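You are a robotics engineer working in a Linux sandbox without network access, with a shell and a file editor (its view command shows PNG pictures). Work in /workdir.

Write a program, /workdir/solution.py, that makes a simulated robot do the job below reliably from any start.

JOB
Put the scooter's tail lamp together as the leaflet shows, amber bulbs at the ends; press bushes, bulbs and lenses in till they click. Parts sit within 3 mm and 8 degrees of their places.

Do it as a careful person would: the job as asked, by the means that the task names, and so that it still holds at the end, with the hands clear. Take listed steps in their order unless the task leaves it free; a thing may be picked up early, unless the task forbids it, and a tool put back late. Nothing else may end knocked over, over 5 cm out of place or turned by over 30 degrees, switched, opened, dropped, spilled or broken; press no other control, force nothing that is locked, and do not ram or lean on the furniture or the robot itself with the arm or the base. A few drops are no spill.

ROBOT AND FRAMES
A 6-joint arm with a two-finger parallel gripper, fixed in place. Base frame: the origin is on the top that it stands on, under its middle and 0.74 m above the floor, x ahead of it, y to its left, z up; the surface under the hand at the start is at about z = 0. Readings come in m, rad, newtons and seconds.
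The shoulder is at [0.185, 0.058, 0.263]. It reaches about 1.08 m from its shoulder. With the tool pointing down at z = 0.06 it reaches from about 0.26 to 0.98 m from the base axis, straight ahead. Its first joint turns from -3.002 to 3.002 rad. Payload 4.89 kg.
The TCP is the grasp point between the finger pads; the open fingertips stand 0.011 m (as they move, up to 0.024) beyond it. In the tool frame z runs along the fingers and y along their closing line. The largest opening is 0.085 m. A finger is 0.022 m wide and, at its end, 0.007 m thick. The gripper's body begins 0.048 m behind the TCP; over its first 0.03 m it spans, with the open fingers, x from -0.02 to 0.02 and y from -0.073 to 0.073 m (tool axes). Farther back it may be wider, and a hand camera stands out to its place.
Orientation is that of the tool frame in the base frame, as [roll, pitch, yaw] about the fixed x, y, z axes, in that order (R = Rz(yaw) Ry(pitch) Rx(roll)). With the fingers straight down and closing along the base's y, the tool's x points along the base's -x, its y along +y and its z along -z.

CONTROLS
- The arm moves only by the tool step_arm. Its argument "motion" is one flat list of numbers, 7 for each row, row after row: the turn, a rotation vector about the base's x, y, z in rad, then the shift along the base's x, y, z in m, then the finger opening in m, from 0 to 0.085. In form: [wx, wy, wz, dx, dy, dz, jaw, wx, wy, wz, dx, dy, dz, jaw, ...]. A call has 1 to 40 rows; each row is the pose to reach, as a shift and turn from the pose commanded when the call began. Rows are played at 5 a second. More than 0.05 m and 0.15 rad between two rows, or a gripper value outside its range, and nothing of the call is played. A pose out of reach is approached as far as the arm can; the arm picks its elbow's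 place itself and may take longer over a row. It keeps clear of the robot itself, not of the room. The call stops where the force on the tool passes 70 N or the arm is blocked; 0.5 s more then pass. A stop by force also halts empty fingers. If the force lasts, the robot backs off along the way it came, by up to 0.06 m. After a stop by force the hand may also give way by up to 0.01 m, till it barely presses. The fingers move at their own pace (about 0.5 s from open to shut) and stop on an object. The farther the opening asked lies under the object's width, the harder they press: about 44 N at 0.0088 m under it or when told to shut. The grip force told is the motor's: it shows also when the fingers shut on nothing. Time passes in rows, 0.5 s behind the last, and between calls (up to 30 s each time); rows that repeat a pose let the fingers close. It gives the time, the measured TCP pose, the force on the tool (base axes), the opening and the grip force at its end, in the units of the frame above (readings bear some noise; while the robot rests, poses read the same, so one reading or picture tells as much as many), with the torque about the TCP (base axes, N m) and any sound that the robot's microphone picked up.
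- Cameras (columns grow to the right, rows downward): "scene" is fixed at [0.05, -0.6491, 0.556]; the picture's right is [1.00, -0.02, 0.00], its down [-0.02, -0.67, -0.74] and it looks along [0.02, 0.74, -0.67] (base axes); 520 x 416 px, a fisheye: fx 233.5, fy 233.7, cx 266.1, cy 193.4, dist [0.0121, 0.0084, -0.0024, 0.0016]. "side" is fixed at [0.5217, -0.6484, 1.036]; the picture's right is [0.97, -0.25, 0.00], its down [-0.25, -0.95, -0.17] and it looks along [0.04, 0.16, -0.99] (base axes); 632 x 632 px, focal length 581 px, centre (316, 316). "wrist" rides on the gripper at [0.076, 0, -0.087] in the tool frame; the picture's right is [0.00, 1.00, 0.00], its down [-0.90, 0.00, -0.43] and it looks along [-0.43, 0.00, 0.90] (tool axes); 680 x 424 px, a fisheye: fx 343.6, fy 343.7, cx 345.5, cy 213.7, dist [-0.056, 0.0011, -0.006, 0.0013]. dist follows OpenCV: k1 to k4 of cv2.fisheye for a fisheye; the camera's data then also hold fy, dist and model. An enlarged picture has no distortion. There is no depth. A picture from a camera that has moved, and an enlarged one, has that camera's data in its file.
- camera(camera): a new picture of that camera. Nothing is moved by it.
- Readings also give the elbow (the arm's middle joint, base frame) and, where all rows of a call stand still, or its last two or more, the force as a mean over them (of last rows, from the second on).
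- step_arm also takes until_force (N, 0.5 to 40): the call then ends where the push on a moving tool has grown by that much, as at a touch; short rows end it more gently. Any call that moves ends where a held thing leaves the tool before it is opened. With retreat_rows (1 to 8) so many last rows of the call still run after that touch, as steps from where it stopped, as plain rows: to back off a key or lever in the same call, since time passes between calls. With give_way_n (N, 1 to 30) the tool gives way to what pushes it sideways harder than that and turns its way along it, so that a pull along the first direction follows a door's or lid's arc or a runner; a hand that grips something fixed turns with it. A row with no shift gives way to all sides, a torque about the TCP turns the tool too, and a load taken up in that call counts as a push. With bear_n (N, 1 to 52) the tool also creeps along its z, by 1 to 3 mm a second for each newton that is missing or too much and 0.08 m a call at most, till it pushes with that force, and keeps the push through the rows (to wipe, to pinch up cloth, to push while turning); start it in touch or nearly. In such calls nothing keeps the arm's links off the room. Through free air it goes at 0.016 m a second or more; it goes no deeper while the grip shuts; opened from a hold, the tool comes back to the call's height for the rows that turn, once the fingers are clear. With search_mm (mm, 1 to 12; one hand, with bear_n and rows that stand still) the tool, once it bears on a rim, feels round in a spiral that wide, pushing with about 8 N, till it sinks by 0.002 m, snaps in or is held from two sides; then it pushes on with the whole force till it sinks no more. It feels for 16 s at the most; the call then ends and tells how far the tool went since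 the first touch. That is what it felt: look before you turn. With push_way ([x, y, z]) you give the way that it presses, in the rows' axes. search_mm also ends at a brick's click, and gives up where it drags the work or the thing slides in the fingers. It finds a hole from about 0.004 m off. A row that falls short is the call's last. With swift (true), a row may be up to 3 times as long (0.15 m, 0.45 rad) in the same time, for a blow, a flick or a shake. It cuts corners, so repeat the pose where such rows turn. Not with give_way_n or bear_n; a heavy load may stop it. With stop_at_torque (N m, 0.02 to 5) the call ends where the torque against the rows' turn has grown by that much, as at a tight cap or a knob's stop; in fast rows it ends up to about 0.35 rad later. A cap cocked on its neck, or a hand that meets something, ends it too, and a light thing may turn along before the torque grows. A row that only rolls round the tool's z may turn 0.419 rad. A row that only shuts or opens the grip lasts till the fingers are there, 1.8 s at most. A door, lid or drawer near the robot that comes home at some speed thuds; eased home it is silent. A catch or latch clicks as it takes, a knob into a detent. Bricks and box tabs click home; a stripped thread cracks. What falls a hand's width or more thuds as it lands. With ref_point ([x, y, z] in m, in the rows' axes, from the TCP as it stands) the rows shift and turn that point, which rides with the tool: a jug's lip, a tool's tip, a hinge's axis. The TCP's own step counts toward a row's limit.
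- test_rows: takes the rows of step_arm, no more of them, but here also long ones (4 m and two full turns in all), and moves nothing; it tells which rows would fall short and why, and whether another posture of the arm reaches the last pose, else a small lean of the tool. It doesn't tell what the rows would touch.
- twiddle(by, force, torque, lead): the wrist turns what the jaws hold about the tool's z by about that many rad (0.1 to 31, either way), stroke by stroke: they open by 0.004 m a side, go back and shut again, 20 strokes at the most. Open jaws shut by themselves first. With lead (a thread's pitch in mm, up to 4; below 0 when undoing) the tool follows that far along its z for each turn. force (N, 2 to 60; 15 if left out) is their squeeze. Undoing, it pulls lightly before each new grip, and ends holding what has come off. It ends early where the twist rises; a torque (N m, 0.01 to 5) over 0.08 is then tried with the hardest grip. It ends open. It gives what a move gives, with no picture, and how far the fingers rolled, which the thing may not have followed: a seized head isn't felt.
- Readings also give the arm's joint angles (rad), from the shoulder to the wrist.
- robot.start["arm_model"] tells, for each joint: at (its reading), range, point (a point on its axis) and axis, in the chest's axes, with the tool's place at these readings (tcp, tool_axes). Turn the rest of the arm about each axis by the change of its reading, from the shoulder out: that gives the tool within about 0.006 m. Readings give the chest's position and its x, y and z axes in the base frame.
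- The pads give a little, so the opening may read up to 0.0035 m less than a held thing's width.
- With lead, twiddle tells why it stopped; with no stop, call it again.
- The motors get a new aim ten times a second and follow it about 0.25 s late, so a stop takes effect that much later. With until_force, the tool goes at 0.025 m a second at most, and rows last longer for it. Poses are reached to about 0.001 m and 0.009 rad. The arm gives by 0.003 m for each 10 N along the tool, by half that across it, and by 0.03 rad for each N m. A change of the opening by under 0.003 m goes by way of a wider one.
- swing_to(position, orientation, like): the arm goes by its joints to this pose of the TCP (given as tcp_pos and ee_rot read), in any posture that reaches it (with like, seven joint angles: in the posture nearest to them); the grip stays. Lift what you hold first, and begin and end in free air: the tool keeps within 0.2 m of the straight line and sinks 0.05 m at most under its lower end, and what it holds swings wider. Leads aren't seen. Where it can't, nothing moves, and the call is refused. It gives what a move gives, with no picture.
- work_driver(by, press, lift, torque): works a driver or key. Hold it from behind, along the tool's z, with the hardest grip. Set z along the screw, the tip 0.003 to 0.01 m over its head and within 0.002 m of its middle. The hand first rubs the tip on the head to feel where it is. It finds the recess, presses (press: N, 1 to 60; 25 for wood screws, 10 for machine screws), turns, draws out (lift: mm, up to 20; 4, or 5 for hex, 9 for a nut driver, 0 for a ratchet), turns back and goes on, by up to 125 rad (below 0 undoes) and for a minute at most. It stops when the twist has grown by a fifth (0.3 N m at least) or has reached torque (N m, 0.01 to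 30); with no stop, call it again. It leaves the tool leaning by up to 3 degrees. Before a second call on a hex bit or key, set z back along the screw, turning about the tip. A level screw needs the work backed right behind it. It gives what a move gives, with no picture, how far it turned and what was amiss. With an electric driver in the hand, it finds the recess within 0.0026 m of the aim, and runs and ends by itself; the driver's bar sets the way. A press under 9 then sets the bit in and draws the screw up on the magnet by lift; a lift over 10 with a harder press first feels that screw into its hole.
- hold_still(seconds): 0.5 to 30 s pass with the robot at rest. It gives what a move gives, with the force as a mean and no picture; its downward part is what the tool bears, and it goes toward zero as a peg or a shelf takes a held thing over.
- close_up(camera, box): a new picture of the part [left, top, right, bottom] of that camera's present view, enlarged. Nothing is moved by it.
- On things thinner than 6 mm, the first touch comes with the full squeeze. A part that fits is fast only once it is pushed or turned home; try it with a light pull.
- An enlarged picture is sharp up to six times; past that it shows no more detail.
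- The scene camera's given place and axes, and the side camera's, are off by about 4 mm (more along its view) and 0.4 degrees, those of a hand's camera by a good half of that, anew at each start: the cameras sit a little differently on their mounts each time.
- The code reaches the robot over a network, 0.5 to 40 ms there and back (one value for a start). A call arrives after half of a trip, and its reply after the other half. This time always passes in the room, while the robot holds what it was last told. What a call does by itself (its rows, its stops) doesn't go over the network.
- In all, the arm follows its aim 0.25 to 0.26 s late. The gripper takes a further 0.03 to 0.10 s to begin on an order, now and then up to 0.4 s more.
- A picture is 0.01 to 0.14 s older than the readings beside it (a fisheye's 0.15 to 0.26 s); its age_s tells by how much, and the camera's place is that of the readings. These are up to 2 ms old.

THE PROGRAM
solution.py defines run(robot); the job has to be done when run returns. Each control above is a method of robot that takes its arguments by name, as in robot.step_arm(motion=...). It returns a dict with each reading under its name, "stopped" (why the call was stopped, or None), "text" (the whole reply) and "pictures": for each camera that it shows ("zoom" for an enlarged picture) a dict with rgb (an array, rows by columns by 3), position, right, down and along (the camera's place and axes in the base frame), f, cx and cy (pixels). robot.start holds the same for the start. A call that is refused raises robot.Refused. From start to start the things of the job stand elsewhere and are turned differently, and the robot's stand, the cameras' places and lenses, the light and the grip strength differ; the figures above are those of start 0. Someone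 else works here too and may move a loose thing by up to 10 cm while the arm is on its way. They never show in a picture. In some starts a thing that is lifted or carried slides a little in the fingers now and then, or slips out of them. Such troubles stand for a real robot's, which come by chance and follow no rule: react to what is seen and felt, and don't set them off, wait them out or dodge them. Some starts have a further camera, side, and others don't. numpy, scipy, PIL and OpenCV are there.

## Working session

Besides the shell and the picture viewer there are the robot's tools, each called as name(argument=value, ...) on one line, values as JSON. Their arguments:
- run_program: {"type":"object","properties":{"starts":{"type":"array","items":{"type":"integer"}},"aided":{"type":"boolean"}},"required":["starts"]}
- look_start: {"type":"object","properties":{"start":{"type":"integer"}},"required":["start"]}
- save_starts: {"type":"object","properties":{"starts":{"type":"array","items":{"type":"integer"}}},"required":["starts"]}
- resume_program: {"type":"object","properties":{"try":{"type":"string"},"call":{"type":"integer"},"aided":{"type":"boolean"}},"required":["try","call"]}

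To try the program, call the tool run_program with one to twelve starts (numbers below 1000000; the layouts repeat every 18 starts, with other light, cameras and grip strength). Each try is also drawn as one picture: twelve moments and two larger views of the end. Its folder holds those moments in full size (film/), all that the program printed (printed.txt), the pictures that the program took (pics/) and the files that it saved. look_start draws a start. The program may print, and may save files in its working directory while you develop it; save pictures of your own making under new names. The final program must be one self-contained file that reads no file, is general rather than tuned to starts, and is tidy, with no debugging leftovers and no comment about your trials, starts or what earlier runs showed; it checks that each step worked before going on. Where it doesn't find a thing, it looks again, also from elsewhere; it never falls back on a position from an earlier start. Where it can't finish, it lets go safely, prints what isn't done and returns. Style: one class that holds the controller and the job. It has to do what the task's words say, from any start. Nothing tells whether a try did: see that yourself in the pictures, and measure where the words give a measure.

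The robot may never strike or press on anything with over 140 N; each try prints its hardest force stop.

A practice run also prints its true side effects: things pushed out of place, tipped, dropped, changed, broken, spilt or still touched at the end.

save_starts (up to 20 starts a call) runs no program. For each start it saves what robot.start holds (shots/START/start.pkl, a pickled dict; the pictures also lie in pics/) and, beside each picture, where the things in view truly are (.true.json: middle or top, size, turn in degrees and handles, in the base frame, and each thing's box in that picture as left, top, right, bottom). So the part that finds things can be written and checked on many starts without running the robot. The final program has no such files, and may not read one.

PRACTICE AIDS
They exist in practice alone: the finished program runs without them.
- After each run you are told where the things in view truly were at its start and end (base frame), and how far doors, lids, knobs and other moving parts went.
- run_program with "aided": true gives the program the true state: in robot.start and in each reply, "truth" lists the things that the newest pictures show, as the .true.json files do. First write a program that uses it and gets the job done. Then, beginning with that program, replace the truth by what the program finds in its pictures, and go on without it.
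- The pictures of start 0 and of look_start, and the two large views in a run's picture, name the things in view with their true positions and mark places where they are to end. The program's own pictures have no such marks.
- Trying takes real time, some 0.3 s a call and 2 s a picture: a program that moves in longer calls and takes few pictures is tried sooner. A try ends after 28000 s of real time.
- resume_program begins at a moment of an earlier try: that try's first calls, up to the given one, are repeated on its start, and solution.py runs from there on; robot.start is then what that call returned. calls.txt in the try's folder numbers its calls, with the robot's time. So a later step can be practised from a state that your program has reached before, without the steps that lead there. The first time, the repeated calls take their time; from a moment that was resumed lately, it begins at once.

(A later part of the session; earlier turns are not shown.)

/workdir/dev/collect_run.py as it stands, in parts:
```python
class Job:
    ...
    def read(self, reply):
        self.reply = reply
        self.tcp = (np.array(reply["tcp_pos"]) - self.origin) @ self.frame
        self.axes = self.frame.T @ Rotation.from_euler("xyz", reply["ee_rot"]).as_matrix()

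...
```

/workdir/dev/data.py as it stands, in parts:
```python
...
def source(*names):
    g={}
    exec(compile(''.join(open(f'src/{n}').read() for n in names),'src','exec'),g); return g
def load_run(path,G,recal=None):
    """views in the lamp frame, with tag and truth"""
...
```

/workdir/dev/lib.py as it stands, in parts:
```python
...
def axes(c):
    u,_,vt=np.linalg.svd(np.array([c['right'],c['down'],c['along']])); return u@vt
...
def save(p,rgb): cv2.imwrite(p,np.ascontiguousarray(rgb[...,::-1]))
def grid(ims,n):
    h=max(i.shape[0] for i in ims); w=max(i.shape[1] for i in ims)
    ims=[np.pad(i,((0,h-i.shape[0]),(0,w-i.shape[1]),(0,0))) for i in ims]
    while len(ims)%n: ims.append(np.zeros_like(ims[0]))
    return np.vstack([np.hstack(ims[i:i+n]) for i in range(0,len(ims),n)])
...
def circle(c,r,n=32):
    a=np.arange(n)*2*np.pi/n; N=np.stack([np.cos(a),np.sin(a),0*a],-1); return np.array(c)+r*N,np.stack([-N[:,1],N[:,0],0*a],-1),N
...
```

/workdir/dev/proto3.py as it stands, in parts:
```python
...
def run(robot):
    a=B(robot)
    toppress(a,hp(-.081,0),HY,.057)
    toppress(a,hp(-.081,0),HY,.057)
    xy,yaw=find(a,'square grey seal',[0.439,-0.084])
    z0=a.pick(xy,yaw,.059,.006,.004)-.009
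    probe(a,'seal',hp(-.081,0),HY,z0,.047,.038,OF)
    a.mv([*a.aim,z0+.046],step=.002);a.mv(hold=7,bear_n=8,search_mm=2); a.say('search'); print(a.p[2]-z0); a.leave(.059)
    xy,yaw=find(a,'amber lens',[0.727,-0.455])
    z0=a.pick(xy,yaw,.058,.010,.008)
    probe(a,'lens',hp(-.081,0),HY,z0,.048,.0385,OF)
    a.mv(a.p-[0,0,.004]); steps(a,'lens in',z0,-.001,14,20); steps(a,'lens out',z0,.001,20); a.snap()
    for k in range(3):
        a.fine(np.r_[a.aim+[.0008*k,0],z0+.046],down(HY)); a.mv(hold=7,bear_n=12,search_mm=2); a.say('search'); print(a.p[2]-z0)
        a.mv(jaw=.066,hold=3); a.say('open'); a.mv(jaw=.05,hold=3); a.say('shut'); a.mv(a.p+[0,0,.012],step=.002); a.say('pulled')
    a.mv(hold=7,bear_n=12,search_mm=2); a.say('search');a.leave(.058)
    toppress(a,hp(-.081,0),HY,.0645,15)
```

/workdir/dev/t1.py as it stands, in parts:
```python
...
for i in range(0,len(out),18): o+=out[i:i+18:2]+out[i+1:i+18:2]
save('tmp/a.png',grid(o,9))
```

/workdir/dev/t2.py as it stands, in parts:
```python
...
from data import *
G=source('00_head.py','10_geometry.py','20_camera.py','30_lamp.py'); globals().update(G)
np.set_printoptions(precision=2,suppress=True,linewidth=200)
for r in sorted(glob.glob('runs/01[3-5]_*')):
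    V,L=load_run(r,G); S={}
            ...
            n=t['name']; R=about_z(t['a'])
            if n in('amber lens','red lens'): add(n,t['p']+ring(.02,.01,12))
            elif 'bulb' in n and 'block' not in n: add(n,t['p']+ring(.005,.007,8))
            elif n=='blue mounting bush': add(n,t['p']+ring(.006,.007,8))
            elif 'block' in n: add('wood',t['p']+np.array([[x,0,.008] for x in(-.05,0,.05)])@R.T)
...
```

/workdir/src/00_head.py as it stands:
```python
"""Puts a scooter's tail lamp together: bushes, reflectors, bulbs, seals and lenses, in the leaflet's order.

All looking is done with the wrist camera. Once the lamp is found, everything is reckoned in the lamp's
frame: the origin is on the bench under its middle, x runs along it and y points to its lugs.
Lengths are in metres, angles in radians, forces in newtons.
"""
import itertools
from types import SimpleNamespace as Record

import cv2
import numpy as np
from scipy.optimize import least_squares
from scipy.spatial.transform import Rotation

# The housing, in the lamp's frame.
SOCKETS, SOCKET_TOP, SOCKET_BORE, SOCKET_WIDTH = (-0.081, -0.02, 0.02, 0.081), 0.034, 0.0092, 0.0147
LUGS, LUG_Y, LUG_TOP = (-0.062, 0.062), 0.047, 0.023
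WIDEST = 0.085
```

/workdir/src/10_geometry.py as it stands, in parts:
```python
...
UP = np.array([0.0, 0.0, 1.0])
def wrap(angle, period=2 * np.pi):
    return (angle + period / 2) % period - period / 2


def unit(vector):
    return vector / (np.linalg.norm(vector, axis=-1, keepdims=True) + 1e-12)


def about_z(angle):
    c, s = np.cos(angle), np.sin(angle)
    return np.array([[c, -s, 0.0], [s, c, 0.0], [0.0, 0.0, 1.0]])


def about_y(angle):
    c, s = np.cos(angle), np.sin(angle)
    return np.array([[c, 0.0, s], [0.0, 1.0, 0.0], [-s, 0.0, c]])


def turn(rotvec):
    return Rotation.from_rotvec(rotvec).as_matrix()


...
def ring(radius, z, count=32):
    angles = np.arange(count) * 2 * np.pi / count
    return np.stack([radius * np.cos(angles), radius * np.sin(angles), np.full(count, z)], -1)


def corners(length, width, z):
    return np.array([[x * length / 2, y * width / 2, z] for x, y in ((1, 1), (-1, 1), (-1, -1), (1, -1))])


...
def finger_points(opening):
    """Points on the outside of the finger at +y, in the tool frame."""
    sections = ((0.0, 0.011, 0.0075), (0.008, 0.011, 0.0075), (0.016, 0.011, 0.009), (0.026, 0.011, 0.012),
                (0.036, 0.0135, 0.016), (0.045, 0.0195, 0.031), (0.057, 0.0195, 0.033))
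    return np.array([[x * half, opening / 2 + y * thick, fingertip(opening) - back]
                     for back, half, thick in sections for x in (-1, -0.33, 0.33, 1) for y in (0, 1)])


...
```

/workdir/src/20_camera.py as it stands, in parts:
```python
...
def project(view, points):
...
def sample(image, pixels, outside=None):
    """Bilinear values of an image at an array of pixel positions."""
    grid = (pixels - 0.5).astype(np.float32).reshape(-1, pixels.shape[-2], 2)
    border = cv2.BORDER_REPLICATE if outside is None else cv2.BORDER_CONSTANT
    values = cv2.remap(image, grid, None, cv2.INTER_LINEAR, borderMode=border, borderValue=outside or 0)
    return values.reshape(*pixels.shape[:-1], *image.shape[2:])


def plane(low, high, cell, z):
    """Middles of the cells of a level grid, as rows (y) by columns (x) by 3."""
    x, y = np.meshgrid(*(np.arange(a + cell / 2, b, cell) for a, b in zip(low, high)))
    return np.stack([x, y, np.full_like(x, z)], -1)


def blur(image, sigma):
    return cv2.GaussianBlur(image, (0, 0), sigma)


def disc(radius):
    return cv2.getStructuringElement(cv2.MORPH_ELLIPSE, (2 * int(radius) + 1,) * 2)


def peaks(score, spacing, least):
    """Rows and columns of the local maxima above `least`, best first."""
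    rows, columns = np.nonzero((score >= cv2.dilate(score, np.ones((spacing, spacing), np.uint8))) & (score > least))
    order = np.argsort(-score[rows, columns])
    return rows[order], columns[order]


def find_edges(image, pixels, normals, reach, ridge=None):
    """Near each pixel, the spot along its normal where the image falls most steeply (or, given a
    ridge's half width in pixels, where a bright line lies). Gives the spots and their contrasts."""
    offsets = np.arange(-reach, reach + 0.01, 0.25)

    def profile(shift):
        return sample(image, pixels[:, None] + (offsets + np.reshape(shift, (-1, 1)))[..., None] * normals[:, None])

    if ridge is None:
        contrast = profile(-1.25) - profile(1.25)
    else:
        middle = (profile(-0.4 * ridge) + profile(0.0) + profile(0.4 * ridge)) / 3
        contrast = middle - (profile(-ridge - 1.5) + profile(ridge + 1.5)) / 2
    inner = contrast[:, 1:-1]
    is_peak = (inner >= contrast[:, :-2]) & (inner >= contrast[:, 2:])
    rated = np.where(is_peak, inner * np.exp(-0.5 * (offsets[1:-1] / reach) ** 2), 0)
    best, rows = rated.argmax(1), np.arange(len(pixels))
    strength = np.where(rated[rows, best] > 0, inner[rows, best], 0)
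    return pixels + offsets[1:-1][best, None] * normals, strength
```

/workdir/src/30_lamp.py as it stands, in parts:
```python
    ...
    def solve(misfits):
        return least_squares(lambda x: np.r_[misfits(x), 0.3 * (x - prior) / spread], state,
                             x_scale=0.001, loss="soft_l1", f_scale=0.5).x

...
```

```bash
cd /workdir; cat > src/15_kinds.py <<'E'
# ---------------------------------------------------------------- the parts
# A part is a kind with a position (the middle of its foot) and axes. A kind's pieces are convex clouds of points.

def lathe(*profile):
    return np.concatenate([ring(radius, z, 24) for radius, z in profile])


def bulb(name, look, sockets):
    glass = lathe(*[(0.0085 * np.sin(a), 0.0222 + 0.0108 * np.cos(a)) for a in np.linspace(0.2, 2.5, 9)])
    return Record(name=name, family="bulb", look=look, size=(0.017, 0.017, 0.033), line=None,
                  pieces=[glass, lathe((0.0045, 0), (0.0045, 0.012))], seats=[(SOCKETS[i], 0, 0.0235) for i in sockets])


def bush():
    return Record(name="blue bush", family="bush", look="blue", size=(0.017, 0.017, 0.018), line=None,
                  pieces=[lathe((0.0085, 0.008), (0.0085, 0.017), (0.0077, 0.018)), lathe((0.0047, 0), (0.0047, 0.008))],
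                  seats=[(x, LUG_Y, 0.015) for x in LUGS])


def reflector(name, length, places):
    return Record(name=name, family="reflector", look="light", size=(length, 0.047, 0.024), line=0.0006,
                  pieces=[corners(length - 0.0012, 0.0458, 0.024)], seats=[(x, 0, 0.02) for x in places])


def seal(name, length, places):
    return Record(name=name, family="seal", look="light", size=(length, 0.059, 0.003), line=0.0018,
                  pieces=[corners(length - 0.0033, 0.0557, 0.0025)], seats=[(x, 0, 0.034) for x in places])


def lens(name, look, length, places):
    sections = [corners(length - a, 0.058 - b, z) for inset, z in ((0, 0), (0, 0.024), (0.004, 0.027))
                for a, b in ((inset, inset + 0.003), (inset + 0.003, inset))]
    return Record(name=name, family="lens", look=look, size=(length, 0.058, 0.027), line=None,
                  pieces=[np.concatenate(sections)], seats=[(x, 0, 0.037) for x in places])


ENDS = (SOCKETS[0], SOCKETS[-1])
KINDS = [bush(),
         reflector("square reflector", 0.047, ENDS), reflector("long reflector", 0.083, [0]),
         bulb("amber bulb", "amber", (0, 3)), bulb("clear bulb", "light", (1, 2)),
         seal("square seal", 0.059, ENDS), seal("long seal", 0.095, [0]),
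         lens("amber lens", "amber", 0.058, ENDS), lens("red lens", "red", 0.094, [0])]


def is_round(kind):
    return kind.family in ("bush", "bulb")


def placed(part, points):
    return points @ part.axes.T + part.position


def middle_of(part):
    return placed(part, UP * part.kind.size[2] / 2)


def moved(part, change):
    """The part shifted by change[:3] and turned about its middle by change[3:]."""
    spin, middle = turn(change[3:]), middle_of(part)
    return Record(kind=part.kind, position=middle + change[:3] + spin @ (part.position - middle), axes=spin @ part.axes)


E
cat > src/40_parts.py <<'E'
# ---------------------------------------------------------------- finding parts

# How each look is mixed from the logarithms of red, green and blue, and the least contrast of its edges.
LOOKS = {"blue": ((-1, 0, 1), 0.2), "amber": ((1, 0, -1), 0.15), "red": ((1, -1, 0), 0.2), "light": ((0.5, 0.35, 0.15), 0.06)}


def bench_tint(view, middle):
    """The commonest colour around the lamp, as logarithms."""
    logs = np.log(sample(blur(view.rgb, 1), project(view, plane(middle[:2] - 0.25, middle[:2] + 0.25, 0.004, 0)), 0.0) + 8)
    logs = logs[logs.mean(-1) > 4]
    warmth = logs[:, 0] - logs[:, 2]
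    counts, bounds = np.histogram(warmth, np.arange(-1, 1, 0.02))
    return np.median(logs[abs(warmth - bounds[np.convolve(counts, [1, 2, 1], "same").argmax()] - 0.01) < 0.03], 0)


def add_tones(view, tint):
    """Adds an image for each look, with the bench near zero, and the mask of what the hand leaves in sight."""
    logs = np.log(blur(view.rgb, 0.7) + 8) - tint.astype(np.float32)
    view.tones = {look: logs @ np.float32(mix) for look, (mix, _) in LOOKS.items()}
    like_bench = (abs(view.tones["amber"]) < 0.05) & (view.tones["light"] > -0.8)
    if like_bench.any():
        view.tones["light"] -= np.median(view.tones["light"][like_bench])
    sight = np.zeros(logs.shape[:2], np.uint8)
    sight[4:-4, 4:-4] = 1
    finger = finger_points(view.opening)
    knuckle = np.concatenate([finger[-24:], corners(0.04, 0.024, -0.055) + [0, 0.063, 0]])
    for piece in (finger[:32], finger[:32] * [1, -1, 1], knuckle, knuckle * [1, -1, 1], corners(0.06, 0.15, -0.05)):
        pixels = project(view, piece @ view.tool.T + view.tcp)
        cv2.fillConvexPoly(sight, cv2.convexHull(np.int32(pixels)), 0)
    view.sight = cv2.erode(sight, disc(4)).astype(np.float32)
    return view


def outline(view, part, count=64):
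    """Points of a part's model that show as edges in a view, and their outward normals in the picture."""
    pieces = part.kind.pieces
    pixels = [project(view, placed(part, piece)).astype(np.float32) for piece in pieces]
    hulls = [cv2.convexHull(cloud, returnPoints=False)[:, 0] for cloud in pixels]
    points, normals = [], []
    for piece, cloud, hull in list(zip(pieces, pixels, hulls))[:1 if part.kind.family == "bulb" else None]:
        loop = np.append(hull, hull[0])
        sides = np.diff(cloud[loop], axis=0)
        lengths = np.r_[0, np.cumsum(np.linalg.norm(sides, axis=1))]
        steps = (np.arange(count) + 0.5) / count * lengths[-1]
        along = np.stack([np.interp(steps, lengths, column) for column in piece[loop].T], -1)
        bare = np.ones(count, bool)
        for other, other_hull in zip(pixels, hulls):
            if other is not cloud:
                bare &= [cv2.pointPolygonTest(other[other_hull], tuple(pixel), True) < -1
                         for pixel in project(view, placed(part, along))]
        points.append(along[bare])
        normals.append(unit(sides[np.searchsorted(lengths, steps) - 1][bare]) @ [[0, -1], [1, 0]])
        count //= 2
    return np.concatenate(points), np.concatenate(normals)


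def match_edges(view, part, reach):
    """The part's outline in sight, each point with its normal, the nearest edge and how distinct that is (0 to 1)."""
    points, normals = outline(view, part)
    pixels = project(view, placed(part, points))
    shown = sample(view.sight, pixels[None], 0.0)[0] > 0.5
    scale = view.f[0] / max((middle_of(part) - view.position) @ view.axes[2], 0.03)
    if shown.sum() < 8:
        return Record(view=view, points=points[:0], normals=normals[:0], spots=pixels[:0], weights=np.zeros(0), scale=scale, share=0.0)
    spots, contrast = find_edges(view.tones[part.kind.look], pixels[shown], normals[shown], max(reach * scale, 1.5),
                                 part.kind.line and part.kind.line * scale)
    weights = np.clip(contrast / LOOKS[part.kind.look][1] - 0.5, 0, 1)
    return Record(view=view, points=points[shown], normals=normals[shown], spots=spots, weights=weights, scale=scale, share=shown.mean())


def edge_gaps(match, part):
    """How far each edge lies from the model, in millimetres."""
    return ((project(match.view, placed(part, match.points)) - match.spots) * match.normals).sum(1) / match.scale * 1000


def fit_part(guess, views, spread, frame=np.eye(3), reaches=(0.004, 0.003, 0.0015, 0.001)):
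    """Moves a part's model onto the edges in the views. `spread` tells how far it may be off: three shifts and three
    turns, along the axes of `frame`. The result has a score: the share of its outline that is borne out."""
    basis = np.kron(np.eye(2), frame) * spread
    change, part = np.zeros(6), guess
    for reach in reaches:
        matches = [match_edges(view, part, reach) for view in views]
        weights = np.concatenate([match.weights for match in matches])

        def gaps(x):
            trial = moved(guess, basis @ x)
            return np.concatenate([edge_gaps(match, trial) for match in matches])

        now = gaps(change)
        slopes = np.stack([(gaps(change + 0.01 * step) - now) / 0.01 for step in np.eye(6)], -1)
        step = np.zeros(6)
        for _ in range(5):
            trust = weights / (1 + ((now + slopes @ step) / (250 * reach)) ** 2)
            step = -np.linalg.solve(slopes.T * trust @ slopes + np.eye(6), slopes.T * trust @ now + change)
        change = change + step
        part = moved(guess, basis @ change)
    matches = [match_edges(view, part, 0.001) for view in views]
    part.scores = [float((match.weights * np.exp(-(edge_gaps(match, part) / 0.7) ** 2)).mean()) if match.share else 0.0
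                   for match in matches]
    part.score, part.share = min(part.scores), min(match.share for match in matches)
    return part


E
cat > dev/t3.py <<'E'
import sys,time; sys.path.insert(0,'dev')
from data import *
G=source('00_head.py','10_geometry.py','15_kinds.py','20_camera.py','30_lamp.py','40_parts.py'); globals().update(G)
np.set_printoptions(precision=2,suppress=True,linewidth=200)
NAMES=dict(zip(["blue mounting bush","square reflector","long reflector","amber flasher bulb","clear stop bulb","square grey seal","long grey seal","amber lens","red lens"],KINDS))
def draw(v,part,size=320,span=None):
    c=project(v,middle_of(part)); m=match_edges(v,part,.001); half=span or max(part.kind.size)*m.scale*.8
    k=size/(2*half); M=np.array([[k,0,size/2-k*(c[0]-.5)],[0,k,size/2-k*(c[1]-.5)]])
    im=cv2.warpAffine(v.rgb*(.7+.3*v.sight[...,None]),M,(size,size),flags=cv2.INTER_CUBIC).clip(0,255).astype(np.uint8)
    for u,w in zip(project(v,placed(part,m.points)),m.weights):
        p=(u-c)*k+size/2; cv2.circle(im,(int(p[0]*8),int(p[1]*8)),8,(0,255,0) if w>.5 else (255,0,255),-1,cv2.LINE_AA,3)
    cv2.putText(im,'%.2f'%getattr(part,'score',0),(3,14),0,.5,(255,255,0),1)
    return im
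def prepared(r):
    V,L=load_run(r,G); tint=bench_tint([v for v in V if v.tag=='scan'][-1],np.zeros(3))
    for v in V: add_tones(v,tint)
    return V,L
if __name__=='__main__':
  E={}; I={}
  for r in sorted(glob.glob('runs/01[3-5]_*')):
    V,L=prepared(r); ee=[]
    for v in V:
        if not v.tag.startswith('near'): continue
        k=NAMES[v.tag[5:]]; ts=[t for t in v.truth if t['name']==v.tag[5:] and t['tilt']<5]
        if not ts: continue
        t=min(ts,key=lambda t:np.linalg.norm(project(v,t['p'])-340))
        if np.linalg.norm(project(v,t['p'])-340)>150: continue
        z={'seal':.009}.get(k.family,0.007 if t['p'][2]>.02 else 0)-L['middle'][2]
        g=Record(kind=k,position=np.r_[t['p'][:2]+np.random.randn(2)*.0015,z],axes=about_z(t['a']+np.random.randn()*.04))
        p=fit_part(g,[v],[.01,.01,1e-5,1e-4,1e-4,.2 if not is_round(k) else 1e-4])
        q=fit_part(p,[v],[.01,.01,.01,1e-4,1e-4,.2 if not is_round(k) else 1e-4],reaches=(.001,.001))
        m=match_edges(v,p,.001); gp=edge_gaps(m,p)
        d=p.position-t['p']; h=unit(v.axes[2]*[1,1,0]) if v.axes[2,2]>-.97 else np.zeros(3)
        E.setdefault(k.name,[]).append([d[0]*1e3,d[1]*1e3,d@h*1e3,0 if is_round(k) else np.degrees(wrap(np.arctan2(p.axes[1,0],p.axes[0,0])-t['a'])),p.score,np.median(gp),(q.position[2]-z)*1e3])
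        I.setdefault(k.family,[]).append((v.axes[2,2],draw(v,p))); ee.append(d[:2]*1e3)
    print(r,np.mean(ee,0),np.std(ee,0))
  for k in E: print('%-18s'%k,np.mean(E[k],0),np.std(E[k],0),np.min(E[k],0)[4].round(2))
  A=[]
  for k in I: s=[i for _,i in sorted(I[k],key=lambda a:-a[0])]; A+=s[:3]+s[-1:]
  save('tmp/a.png',grid(A[:18],6))
E
time python3 dev/t3.py
```

```text
runs/013_start23 [0.3  0.46] [0.36 0.55]
runs/013_start45 [0.41 0.16] [0.47 0.47]
runs/014_start18 [-0.34 -0.6 ] [0.48 0.78]
runs/014_start20 [-0.15 -0.19] [0.5  1.35]
runs/014_start22 [-0.41 -0.15] [0.53 0.6 ]
runs/014_start24 [ 0.45 -0.25] [1.18 0.69]
square seal        [ 0.06  0.14 -0.03  0.04  0.64 -0.29  2.95] [0.47 0.63 0.44 0.37 0.09 0.08 0.63] 0.51
long seal          [-0.25  0.44  0.05  0.99  0.6  -0.08  2.15] [0.44 1.29 0.15 2.16 0.19 0.47 1.11] 0.23
blue bush          [ 0.16 -0.44  0.29  0.    0.65 -0.29  7.76] [0.58 0.69 0.64 0.   0.1  0.15 2.56] 0.46
red lens           [ 0.1  -0.55  0.46  0.16  0.74  0.11 -1.11] [0.55 0.29 0.38 0.29 0.11 0.19 1.35] 0.52
amber bulb         [ 0.23 -0.32  0.48  0.    0.8   0.1  -1.04] [1.42 0.9  0.72 0.   0.19 0.18 3.26] 0.21
clear bulb         [-0.19 -0.25  0.49  0.    0.69 -0.35  8.04] [0.67 0.89 0.82 0.   0.03 0.12 0.49] 0.64
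long reflector     [-0.29 -0.    0.19 -0.04  0.93 -0.   -0.11] [0.38 0.38 0.41 0.12 0.04 0.14 0.8 ] 0.88
square reflector   [ 0.02  0.33 -0.31 -0.22  0.95 -0.01 -0.05] [0.41 1.03 1.   0.35 0.05 0.09 0.75] 0.82
amber lens         [ 0.28 -0.19  0.05 -0.06  0.78  0.19 -1.58] [0.5  0.68 0.32 0.47 0.11 0.17 1.36] 0.6
real	0m7.969s
user	0m6.747s
sys	0m1.196s
```

View /workdir/tmp/a.png

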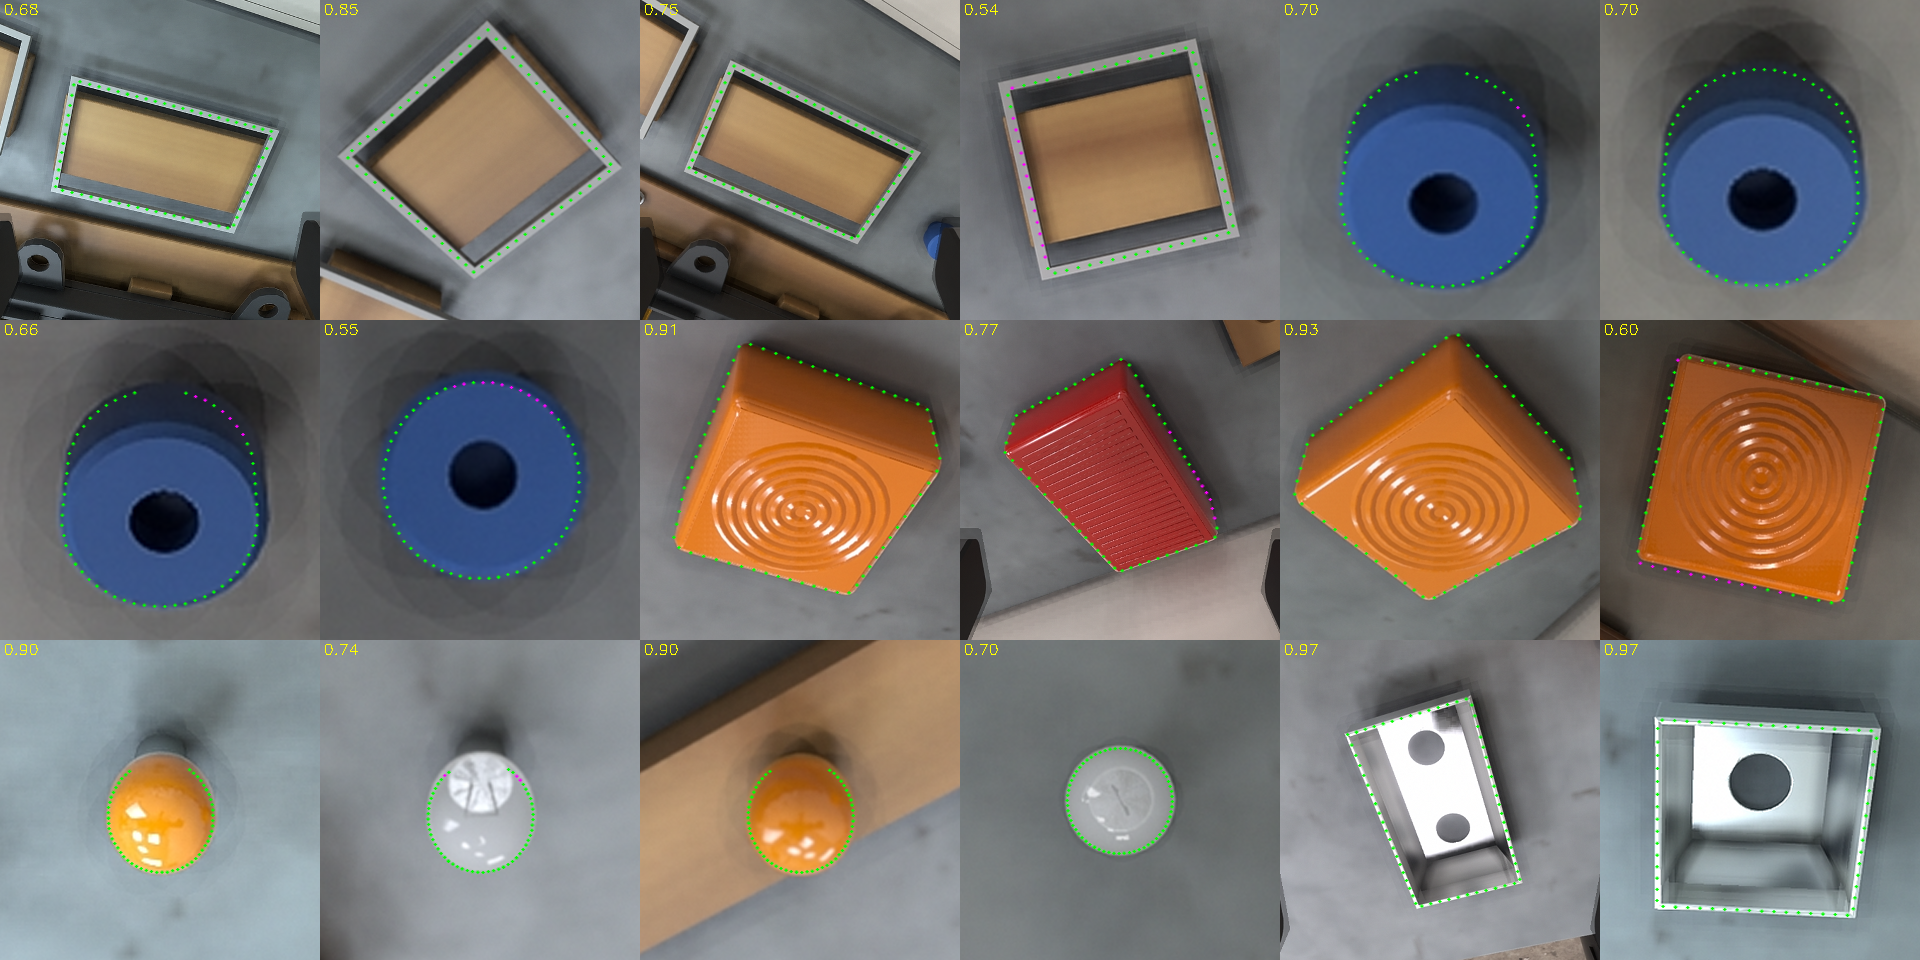

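```bash
cd /workdir; python3 - <<'E'
s=open('src/20_camera.py').read()
a=s.index('def find_edges')
s=s[:a]+'''def find_edges(image, pixels, normals, reach, ridge=None):
    """Near each pixel, the spot along its normal where the image falls most steeply (or, given a
    ridge's half width in pixels, where a bright line lies). Gives the spots and their contrasts."""
    flank, half = 10, round(4 * (ridge or 0))
    if ridge:
        kernel = np.r_[np.full(flank, -0.5 / flank), np.full(2 * half + 1, 1 / (2 * half + 1)), np.full(flank, -0.5 / flank)]
    else:
        kernel = np.r_[np.ones(flank), 0, -np.ones(flank)] / flank
    count = int(4 * reach) + 1 + half + flank
    offsets = np.arange(-count, count + 1) / 4
    contrast = cv2.filter2D(sample(image, pixels[:, None] + offsets[:, None] * normals[:, None]), -1, kernel[None])
    is_peak = contrast >= cv2.dilate(contrast, np.ones((1, 3), np.uint8))
    rated = np.where(is_peak & (abs(offsets) <= reach), contrast * np.exp(-0.5 * (offsets / reach) ** 2), 0)
    best, rows = rated.argmax(1), np.arange(len(pixels))
    found = rated[rows, best] > 0
    return pixels + (offsets[best] * found)[:, None] * normals, contrast[rows, best] * found


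'''
open('src/20_camera.py','w').write(s)
E
cat > dev/t4.py <<'E'
import sys; sys.path.insert(0,'dev')
from t3 import *
from scipy.optimize import minimize
D={}
for r in sorted(glob.glob('runs/01[3-5]_*')):
    V,L=prepared(r)
    for v in V:
        if not v.tag.startswith('near'): continue
        k=NAMES[v.tag[5:]]; ts=[t for t in v.truth if t['name']==v.tag[5:] and t['tilt']<5]
        if not ts: continue
        t=min(ts,key=lambda t:np.linalg.norm(project(v,t['p'])-340))
        if np.linalg.norm(project(v,t['p'])-340)>150: continue
        z={'seal':.009}.get(k.family,0.007 if t['p'][2]>.02 else 0)-L['middle'][2]
        v.tones={k.look:v.tones[k.look]}; v.rgb=None
        D.setdefault(k.name if k.family=='bulb' else k.family,[]).append((v,k,np.r_[t['p'][:2],z],t['a']))
def mk(k,x):
    x=np.array(x)/1000; k=Record(**vars(k)); L_=k.size[0]
    if k.family=='bush': k.pieces=[lathe((x[0],x[1]),(x[0],x[2]-x[3]),(x[0]-x[3],x[2])),k.pieces[1]]
    if k.family=='bulb': k.pieces=[lathe(*[(x[0]*np.sin(a),x[1]+x[2]*np.cos(a)) for a in np.linspace(.2,2.5,9)]),k.pieces[1]]
    if k.family=='seal': k.pieces=[corners(L_-x[0],.059-x[0],x[1])]; k.line=x[2]
    if k.family=='reflector': k.pieces=[corners(L_-x[0],.047-x[0],x[1])]; k.line=x[2]
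    if k.family=='lens': k.pieces=[np.concatenate([corners(L_-a,.058-b,z) for i,z in((x[0],0),(x[1],x[2]),(x[3],.027)) for a,b in((i,i+.003),(i+.003,i))])]
    return k
X0={'bush':[8.8,8,18,.8],'amber bulb':[8.5,22.2,10.8],'clear bulb':[8.8,22.2,10.8],'seal':[2.8,3,1.7],'reflector':[1.2,24,.6],'lens':[0,1,24,4]}
for name in D:
    def cost(x,show=False):
        S=[];Dd=[]
        for v,k,p,a in D[name][:16]:
            q=fit_part(Record(kind=mk(k,x),position=p,axes=about_z(a)),[v],[.01,.01,1e-5,1e-4,1e-4,.2 if not is_round(k) else 1e-4],reaches=(.002,.001)); S.append(q.score); Dd.append(np.linalg.norm(q.position-p)*1e3)
        if show: print(name,np.array(x),np.mean(S).round(3),np.min(S).round(2),np.mean(Dd).round(2))
        return -np.mean(S)+.1*np.mean(Dd)
    x0=np.array(X0[name],float); cost(x0,True)
    r=minimize(cost,x0,method='Nelder-Mead',options=dict(maxfev=70,initial_simplex=np.vstack([x0,x0+.4*np.eye(len(x0))]))); cost(r.x,True)
E
time python3 dev/t4.py
```

```text
seal [2.8 3.  1.7] 0.926 0.81 0.71
seal [2.84 3.41 1.52] 0.97 0.91 0.68
bush [ 8.8  8.  18.   0.8] 0.883 0.79 0.75
bush [ 8.94  8.75 17.65  0.35] 0.921 0.77 0.72
lens [ 0.  1. 24.  4.] 0.84 0.62 0.68
lens [ 0.61  0.77 24.42  2.78] 0.902 0.75 0.69
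amber bulb [ 8.5 22.2 10.8] 0.858 0.7 0.85
amber bulb [ 8.29 23.12 13.21] 0.917 0.81 0.58
clear bulb [ 8.8 22.2 10.8] 0.928 0.8 0.79
clear bulb [ 8.89 22.66 12.43] 0.988 0.93 0.68
reflector [ 1.2 24.   0.6] 0.955 0.89 0.59
reflector [ 1.33 23.79  0.93] 0.981 0.95 0.61
real	0m20.146s
user	0m19.089s
sys	0m1.144s
```

```bash
cd /workdir; for r in runs/014_*; do echo $r; ls -l --time-style=full-iso $r/pics | awk '{print $7}' | sort | sed -n '2p;$p'; ls -l --time-style=full-iso $r | awk '{print $7,$9}'| sort | tr '\n' ' '; done; head -20 runs/014_start18/calls.txt | cut -c1-150
```

```text
runs/014_start18
00:00:00.000000000
00:00:00.000000000
  00:00:00.000000000 calls.txt 00:00:00.000000000 film.png 19:18:11.491461373 solution.py 19:18:54.711816967 printed.txt 19:21:00.706830733 pics 19:21:00.726443772 log.pkl 19:21:14.215823636 film runs/014_start20
00:00:00.000000000
00:00:00.000000000
  00:00:00.000000000 calls.txt 00:00:00.000000000 film.png 19:18:11.414699468 solution.py 19:21:01.767957434 printed.txt 19:21:12.055995854 pics 19:21:12.076276925 log.pkl 19:21:23.555824082 film runs/014_start22
00:00:00.000000000
00:00:00.000000000
  00:00:00.000000000 calls.txt 00:00:00.000000000 film.png 19:18:13.483485771 solution.py 19:20:49.195822440 printed.txt 19:20:55.610403639 pics 19:20:55.625508191 log.pkl 19:21:07.759823327 film runs/014_start24
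00:00:00.000000000
00:00:00.000000000
  00:00:00.000000000 calls.txt 00:00:00.000000000 film.png 19:18:12.552625764 solution.py 19:19:01.855817308 printed.txt 19:21:07.818724510 pics 19:21:07.839295461 log.pkl 19:21:20.163823920 film 1 0.8 s step_arm
2 1.5 s step_arm
3 3.6 s step_arm
4 3.6 s camera
5 5.5 s step_arm
6 5.6 s camera
7 7.8 s step_arm
8 7.8 s close_up
9 10.9 s step_arm
10 10.9 s close_up
11 13.2 s step_arm
12 13.3 s close_up
13 15.6 s step_arm
14 15.6 s close_up
15 19.0 s step_arm
16 19.0 s close_up
17 21.2 s step_arm
18 21.2 s close_up
19 22.5 s step_arm
20 24.9 s step_arm
```

```bash
cd /workdir; cat > src/15_kinds.py <<'E'
# ---------------------------------------------------------------- the parts
# A part is a kind with a position (the middle of its foot) and axes. A kind's pieces are convex clouds of
# points as the camera sees them; with a `line` (a half width) it shows as a bright rim instead of a patch.

def lathe(*profile):
    return np.concatenate([ring(radius, z, 24) for radius, z in profile])


def bush():
    head = lathe((0.0089, 0.0084), (0.0089, 0.0173), (0.0084, 0.0178))
    return Record(name="blue bush", family="bush", look="blue", size=(0.017, 0.017, 0.018), line=None,
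                  pieces=[head, lathe((0.0049, 0), (0.0049, 0.0084))], seats=[(x, LUG_Y, 0.015) for x in LUGS])


def reflector(name, length, places):
    return Record(name=name, family="reflector", look="pale", size=(length, 0.047, 0.024), line=0.0008,
                  pieces=[corners(length - 0.0013, 0.0457, 0.024)], seats=[(x, 0, 0.02) for x in places])


def bulb(name, look, radius, places):
    glass = lathe(*[(radius * np.sin(a), 0.0227 + 0.0122 * np.cos(a)) for a in np.linspace(0.2, 2.5, 9)])
    return Record(name=name, family="bulb", look=look, size=(0.017, 0.017, 0.033), line=None,
                  pieces=[glass, lathe((0.0045, 0), (0.0045, 0.012))], seats=[(x, 0, 0.0235) for x in places])


def seal(name, length, places):
    return Record(name=name, family="seal", look="pale", size=(length, 0.059, 0.003), line=0.0015,
                  pieces=[corners(length - 0.0028, 0.0562, 0.0033)], seats=[(x, 0, 0.034) for x in places])


def lens(name, look, length, places):
    sections = [corners(length - inset - a, 0.058 - inset - b, z) for a, b in ((0, 0.003), (0.003, 0))
                for inset, z in ((0.0006, 0), (0.0008, 0.0244), (0.0028, 0.027))]
    return Record(name=name, family="lens", look=look, size=(length, 0.058, 0.027), line=None,
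                  pieces=[np.concatenate(sections)], seats=[(x, 0, 0.037) for x in places])


ENDS = (SOCKETS[0], SOCKETS[-1])
KINDS = [bush(),
         reflector("square reflector", 0.047, ENDS), reflector("long reflector", 0.083, [0]),
         bulb("amber bulb", "amber", 0.0084, ENDS), bulb("clear bulb", "pale", 0.0089, SOCKETS[1:3]),
         seal("square seal", 0.059, ENDS), seal("long seal", 0.095, [0]),
         lens("amber lens", "amber", 0.058, ENDS), lens("red lens", "red", 0.094, [0])]


def is_round(kind):
    return kind.family in ("bush", "bulb")


def placed(part, points):
    return points @ part.axes.T + part.position


def middle_of(part):
    return placed(part, UP * part.kind.size[2] / 2)


def moved(part, change):
    """The part shifted by change[:3] and turned about its middle by change[3:]."""
    spin, middle = turn(change[3:]), middle_of(part)
    return Record(kind=part.kind, position=middle + change[:3] + spin @ (part.position - middle), axes=spin @ part.axes)


E
python3 - <<'E'
s=open('src/40_parts.py').read()
a=s.index('# How each look'); b=s.index('def bench_tint')
s=s[:a]+'''# For each look: the least contrast of its edges, and the least by which a part stands out from the bench.
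LOOKS = {"blue": (0.15, 0.35), "amber": (0.12, 0.3), "red": (0.15, 0.35), "pale": (0.06, 0.07)}


'''+s[b:]
s=s.replace('''    logs = np.log(blur(view.rgb, 0.7) + 8) - tint.astype(np.float32)
    view.tones = {look: logs @ np.float32(mix) for look, (mix, _) in LOOKS.items()}
    like_bench = (abs(view.tones["amber"]) < 0.05) & (view.tones["light"] > -0.8)
    if like_bench.any():
        view.tones["light"] -= np.median(view.tones["light"][like_bench])
    sight = np.zeros(logs.shape[:2], np.uint8)
''','''    red, green, blue = cv2.split(np.log(blur(view.rgb, 0.7) + 8) - tint.astype(np.float32))
    warm, light = red - blue, (red + green + blue) / 3
    like_bench = (abs(warm) < 0.05) & (light > -0.8)
    light -= np.median(light[like_bench]) if like_bench.any() else 0
    view.tones = {"warm": warm, "light": light, "pale": np.maximum(light - 0.5 * abs(warm), -0.5), "blue": -warm,
                  "amber": np.minimum(3 * (red - green), 1.8 * (green - blue)), "red": red - 2 * green + blue}
    sight = np.zeros(warm.shape, np.uint8)
''').replace('LOOKS[part.kind.look][1] - 0.5','LOOKS[part.kind.look][0] - 0.5')
s+='''def from_above(view, tone, grid):
    """A tone of the view at the cells of a level grid, with zero where they are out of sight."""
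    pixels = project(view, grid)
    return sample(view.tones[tone], pixels, 0.0) * (sample(view.sight, pixels, 0.0) > 0.5)


def round_spots(image, least):
    """Cells of a millimetre image with a patch about as wide as a bush or a bulb, as (row, column, yaw)."""
    image = blur(image, 1.5)
    score = blur(cv2.erode(image, disc(4)) - cv2.morphologyEx(image, cv2.MORPH_OPEN, np.ones((25, 25), np.uint8)), 2)
    return [(row, column, 0.0) for row, column in zip(*peaks(score, 15, least))][:8]


def oblong_spots(image, kind, least):
    """Cells of a millimetre image where an oblong part's patch or rim shows, as (row, column, yaw)."""
    length, width = (int(1000 * size) for size in kind.size[:2])
    if kind.line:
        length, width = (round(2000 * half) for half in kind.pieces[0][0, :2])
    best, yaws = np.full(image.shape, -1, np.float32), np.zeros(image.shape, np.float32)
    side = int(np.hypot(*image.shape))
    for degrees in range(0, 90 if length == width else 180, 5):
        warp = cv2.getRotationMatrix2D((image.shape[1] / 2, image.shape[0] / 2), degrees, 1)
        warp[:, 2] += (side - np.array(image.shape[::-1])) / 2
        turned = cv2.warpAffine(image, warp, (side, side))
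        if kind.line:
            sides = []
            for axis, span, apart in ((0, length, width), (1, width, length)):
                lines = cv2.blur(turned, (span - 14, 2) if axis == 0 else (2, span - 14))
                lines -= (np.roll(lines, 3, axis) + np.roll(lines, -3, axis)) / 2
                sides += [np.roll(lines, apart // 2, axis), np.roll(lines, -apart // 2, axis)]
            score = np.minimum.reduce(sides)
        else:
            score = 2 * cv2.blur(turned, (length, width)) - 1.6 * cv2.blur(turned, (length + 24, width + 24))
        score = cv2.warpAffine(score, warp, image.shape[::-1], flags=cv2.WARP_INVERSE_MAP | cv2.INTER_LINEAR)
        yaws[score > best] = np.radians(degrees)
        best = np.maximum(best, score)
    return [(row, column, yaws[row, column]) for row, column in zip(*peaks(best, 31, least))][:4]


def postures(kind, yaw):
    """The ways a part may rest on the bench, as (axes, height of its middle); upright comes first."""
    ways = [(about_z(yaw), kind.size[2] / 2 + (0.009 if kind.family == "seal" else 0))]
    if kind.family == "bush":
        ways.append((about_y(np.pi), 0.009))
    if is_round(kind):
        tilt, height = (np.pi / 2, 0.0085) if kind.family == "bush" else (1.39, 0.0075)
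        ways += [(about_z(angle) @ about_y(tilt), height) for angle in np.arange(8) * np.pi / 4]
    return ways


def guess_at(kind, view, point, axes, height):
    """A part whose bulk lies on the ray from the camera through a point, its middle at a given height."""
    bulk = axes @ kind.pieces[0].mean(0)
    level = height + bulk[2] - axes[2, 2] * kind.size[2] / 2
    on_ray = view.position + (point - view.position) * (level - view.position[2]) / (point[2] - view.position[2])
    return Record(kind=kind, position=on_ray - bulk, axes=axes)


def has_colour(view, part):
    """Whether the inside of a patch-like part has its kind's colour."""
    piece = part.kind.pieces[0]
    pixels = project(view, placed(part, (piece + piece.mean(0)) / 2))[None]
    tones = {name: np.percentile(sample(tone, pixels), 70) for name, tone in view.tones.items()}
    if part.kind.look == "pale":
        return bool(part.kind.line) or (abs(tones["warm"]) < 0.3 and tones["pale"] > -0.15)
    return tones[part.kind.look] > {"blue": 0.45, "amber": 1.0, "red": 0.55}[part.kind.look]


def spot_parts(view, kind, around, radius):
    """The parts of a kind that a view shows within about `radius` of a place, taken to rest on the bench."""
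    ways = postures(kind, 0.0)
    height = ways[0][1] - kind.size[2] / 2 + kind.pieces[0][:, 2].mean()
    grid = plane(around[:2] - radius - kind.size[0] / 2, around[:2] + radius + kind.size[0] / 2, 0.001, height)
    image, least = from_above(view, kind.look, grid), LOOKS[kind.look][1]
    if kind.look != "pale":
        image = np.clip(image, 0.7 if kind.look == "amber" else 0.1, 1.3) - (0.7 if kind.look == "amber" else 0.1)
    found = []
    for row, column, yaw in round_spots(image, least * 0.6) if is_round(kind) else oblong_spots(image, kind, least * 0.6):
        fits = []
        for axes, level in postures(kind, yaw):
            fits.append(fit_part(guess_at(kind, view, grid[row, column], axes, level), [view], ON_BENCH))
            if fits[0].score > 0.8 or not has_colour(view, fits[0]) or (kind.look == "pale" and fits[0].score < 0.3):
                break
        part = max(fits, key=lambda fit: fit.score + 0.1 * (fit is fits[0]))
        if part.score > 0.4 and part.share > 0.7 and has_colour(view, part):
            found.append(part)
    return found


'''
s=s.replace('''

def bench_tint''','''ON_BENCH = (0.01, 0.01, 1e-5, 1e-4, 1e-4, 0.3)


def bench_tint''',1).replace('0.07)}\n\nON','0.07)}\nON')
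open('src/40_parts.py','w').write(s)
E
cat > dev/t5.py <<'E'
import sys; sys.path.insert(0,'dev')
from t3 import *
I=[]
for r in sorted(glob.glob('runs/01[3-5]_*')):
    V,L=prepared(r); T={}
    for v in V:
        for t in v.truth:
            if t['name'] in NAMES: T[tuple(t['centre'])]=t
    T=list(T.values()); best={id(t):[] for t in T}; false=[]; t0=time.time()
    for v in V:
        if v.tag!='survey': continue
        c=v.position-v.axes[2]*v.position[2]/v.axes[2,2]
        for k in KINDS:
            for p in spot_parts(v,k,c,.17):
                m=[t for t in T if NAMES[t['name']] is k and np.linalg.norm((middle_of(p)-t['p'])[:2])<.012]
                if m: best[id(m[0])].append((round(p.score,2),round(np.linalg.norm((middle_of(p)-m[0]['p'])[:2])*1e3,1),round(p.axes[2,2],1)))
                else:
                    false.append((k.name,middle_of(p)[:2].round(2).tolist(),round(p.score,2)))
                    if p.score>.55 and p.position[1]<.17: I.append(draw(v,p,200,60 if is_round(k) else None))
    print(r,'%.1fs'%(time.time()-t0))
    for t in T:
        b=sorted(best[id(t)])[::-1]
        if not b or b[0][0]<.8 or b[0][1]>2.5 or b[0][2]<.9: print('   ',t['name'],t['p'][:2].round(2),[tuple(map(float,x)) for x in b])
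    print('   false:',len(false),[f for f in false if f[2]>.6])
if I: save('tmp/a.png',grid(I[:36],9))
E
time python3 dev/t5.py
```

```text
runs/013_start23 8.5s
    amber flasher bulb [-0.03 -0.1 ] [(0.6, 2.5, 1.0), (0.54, 5.5, 1.0)]
    red lens [ 0.19 -0.02] [(0.51, 0.6, 1.0)]
    amber lens [ 0.3  -0.17] [(0.54, 1.5, 1.0)]
    amber flasher bulb [ 0.02 -0.11] [(0.69, 3.6, 1.0), (0.61, 6.7, 1.0), (0.51, 5.5, 1.0)]
    blue mounting bush [0.14 0.  ] [(0.66, 1.1, -0.0), (0.58, 3.3, 1.0)]
    blue mounting bush [0.12 0.12] [(0.94, 3.1, -1.0), (0.87, 1.0, 1.0), (0.74, 0.8, 1.0), (0.69, 1.3, 1.0)]
   false: 19 [('square reflector', [-0.19, -0.09], 0.75), ('square reflector', [-0.18, -0.05], 0.74), ('square reflector', [-0.16, 0.08], 0.67), ('long seal', [-0.19, 0.09], 0.72)]
runs/013_start45 7.5s
    amber lens [ 0.12 -0.19] [(0.75, 1.2, 1.0), (0.56, 0.7, 1.0), (0.47, 1.3, 1.0)]
   false: 19 [('square reflector', [-0.19, -0.11], 0.72), ('square reflector', [-0.22, -0.12], 0.74), ('long seal', [-0.11, 0.15], 0.7), ('square seal', [-0.09, -0.01], 0.89), ('long seal', [-0.11, 0.15], 0.61), ('square reflector', [-0.25, 0.1], 0.65)]
runs/014_start18 9.2s
    amber lens [ 0.29 -0.19] [(0.66, 0.8, 1.0)]
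    red lens [ 0.21 -0.03] [(0.7, 0.6, 1.0)]
    amber lens [ 0.14 -0.21] [(0.74, 0.4, 1.0), (0.65, 2.8, 1.0)]
    amber flasher bulb [ 0.02 -0.12] [(0.58, 3.9, 1.0)]
    blue mounting bush [0.12 0.15] [(0.91, 2.8, -1.0), (0.88, 0.9, 1.0)]
   false: 18 [('square reflector', [-0.23, -0.09], 0.77), ('square reflector', [-0.25, -0.06], 0.72), ('square reflector', [-0.17, 0.09], 0.71), ('square reflector', [-0.27, 0.12], 0.67), ('long seal', [-0.26, 0.1], 0.64)]
runs/014_start20 8.5s
    amber flasher bulb [ 0.04 -0.08] [(0.65, 3.3, 1.0), (0.57, 8.3, 1.0), (0.55, 5.4, 1.0)]
    red lens [0.27 0.03] [(0.77, 0.1, 1.0)]
    amber lens [ 0.25 -0.18] [(0.76, 1.2, 1.0)]
    amber flasher bulb [ 0.09 -0.08] [(0.77, 5.5, 1.0), (0.74, 4.3, 1.0), (0.53, 7.6, 1.0), (0.5, 5.0, 1.0)]
   false: 10 [('square reflector', [-0.12, -0.28], 0.74), ('square reflector', [-0.12, -0.28], 0.76)]
runs/014_start22 8.5s
    amber lens [ 0.15 -0.09] [(0.65, 0.6, 1.0), (0.61, 0.3, 1.0)]
    amber flasher bulb [-0.01 -0.08] [(0.6, 2.0, 1.0), (0.45, 5.1, 1.0)]
    red lens [0.2  0.03] [(0.69, 0.6, 1.0), (0.62, 0.4, 1.0)]
    amber lens [ 0.26 -0.11] [(0.7, 0.2, 1.0), (0.47, 1.8, 1.0)]
   false: 20 [('square reflector', [-0.24, -0.08], 0.76), ('square reflector', [-0.27, -0.06], 0.72), ('square seal', [-0.09, -0.01], 0.81), ('long seal', [-0.14, 0.14], 0.65)]
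runs/014_start24 7.6s
    amber lens [0.21 0.02] [(0.67, 1.3, 1.0)]
    red lens [ 0.2  -0.21] [(0.76, 0.9, 1.0)]
    amber lens [0.3  0.09] [(0.72, 1.0, 1.0), (0.58, 4.9, 1.0)]
   false: 24 [('square reflector', [-0.23, -0.05], 0.75), ('square reflector', [-0.16, 0.09], 0.67), ('square reflector', [-0.27, 0.11], 0.67)]
real	0m56.577s
user	1m4.966s
sys	0m4.830s
```

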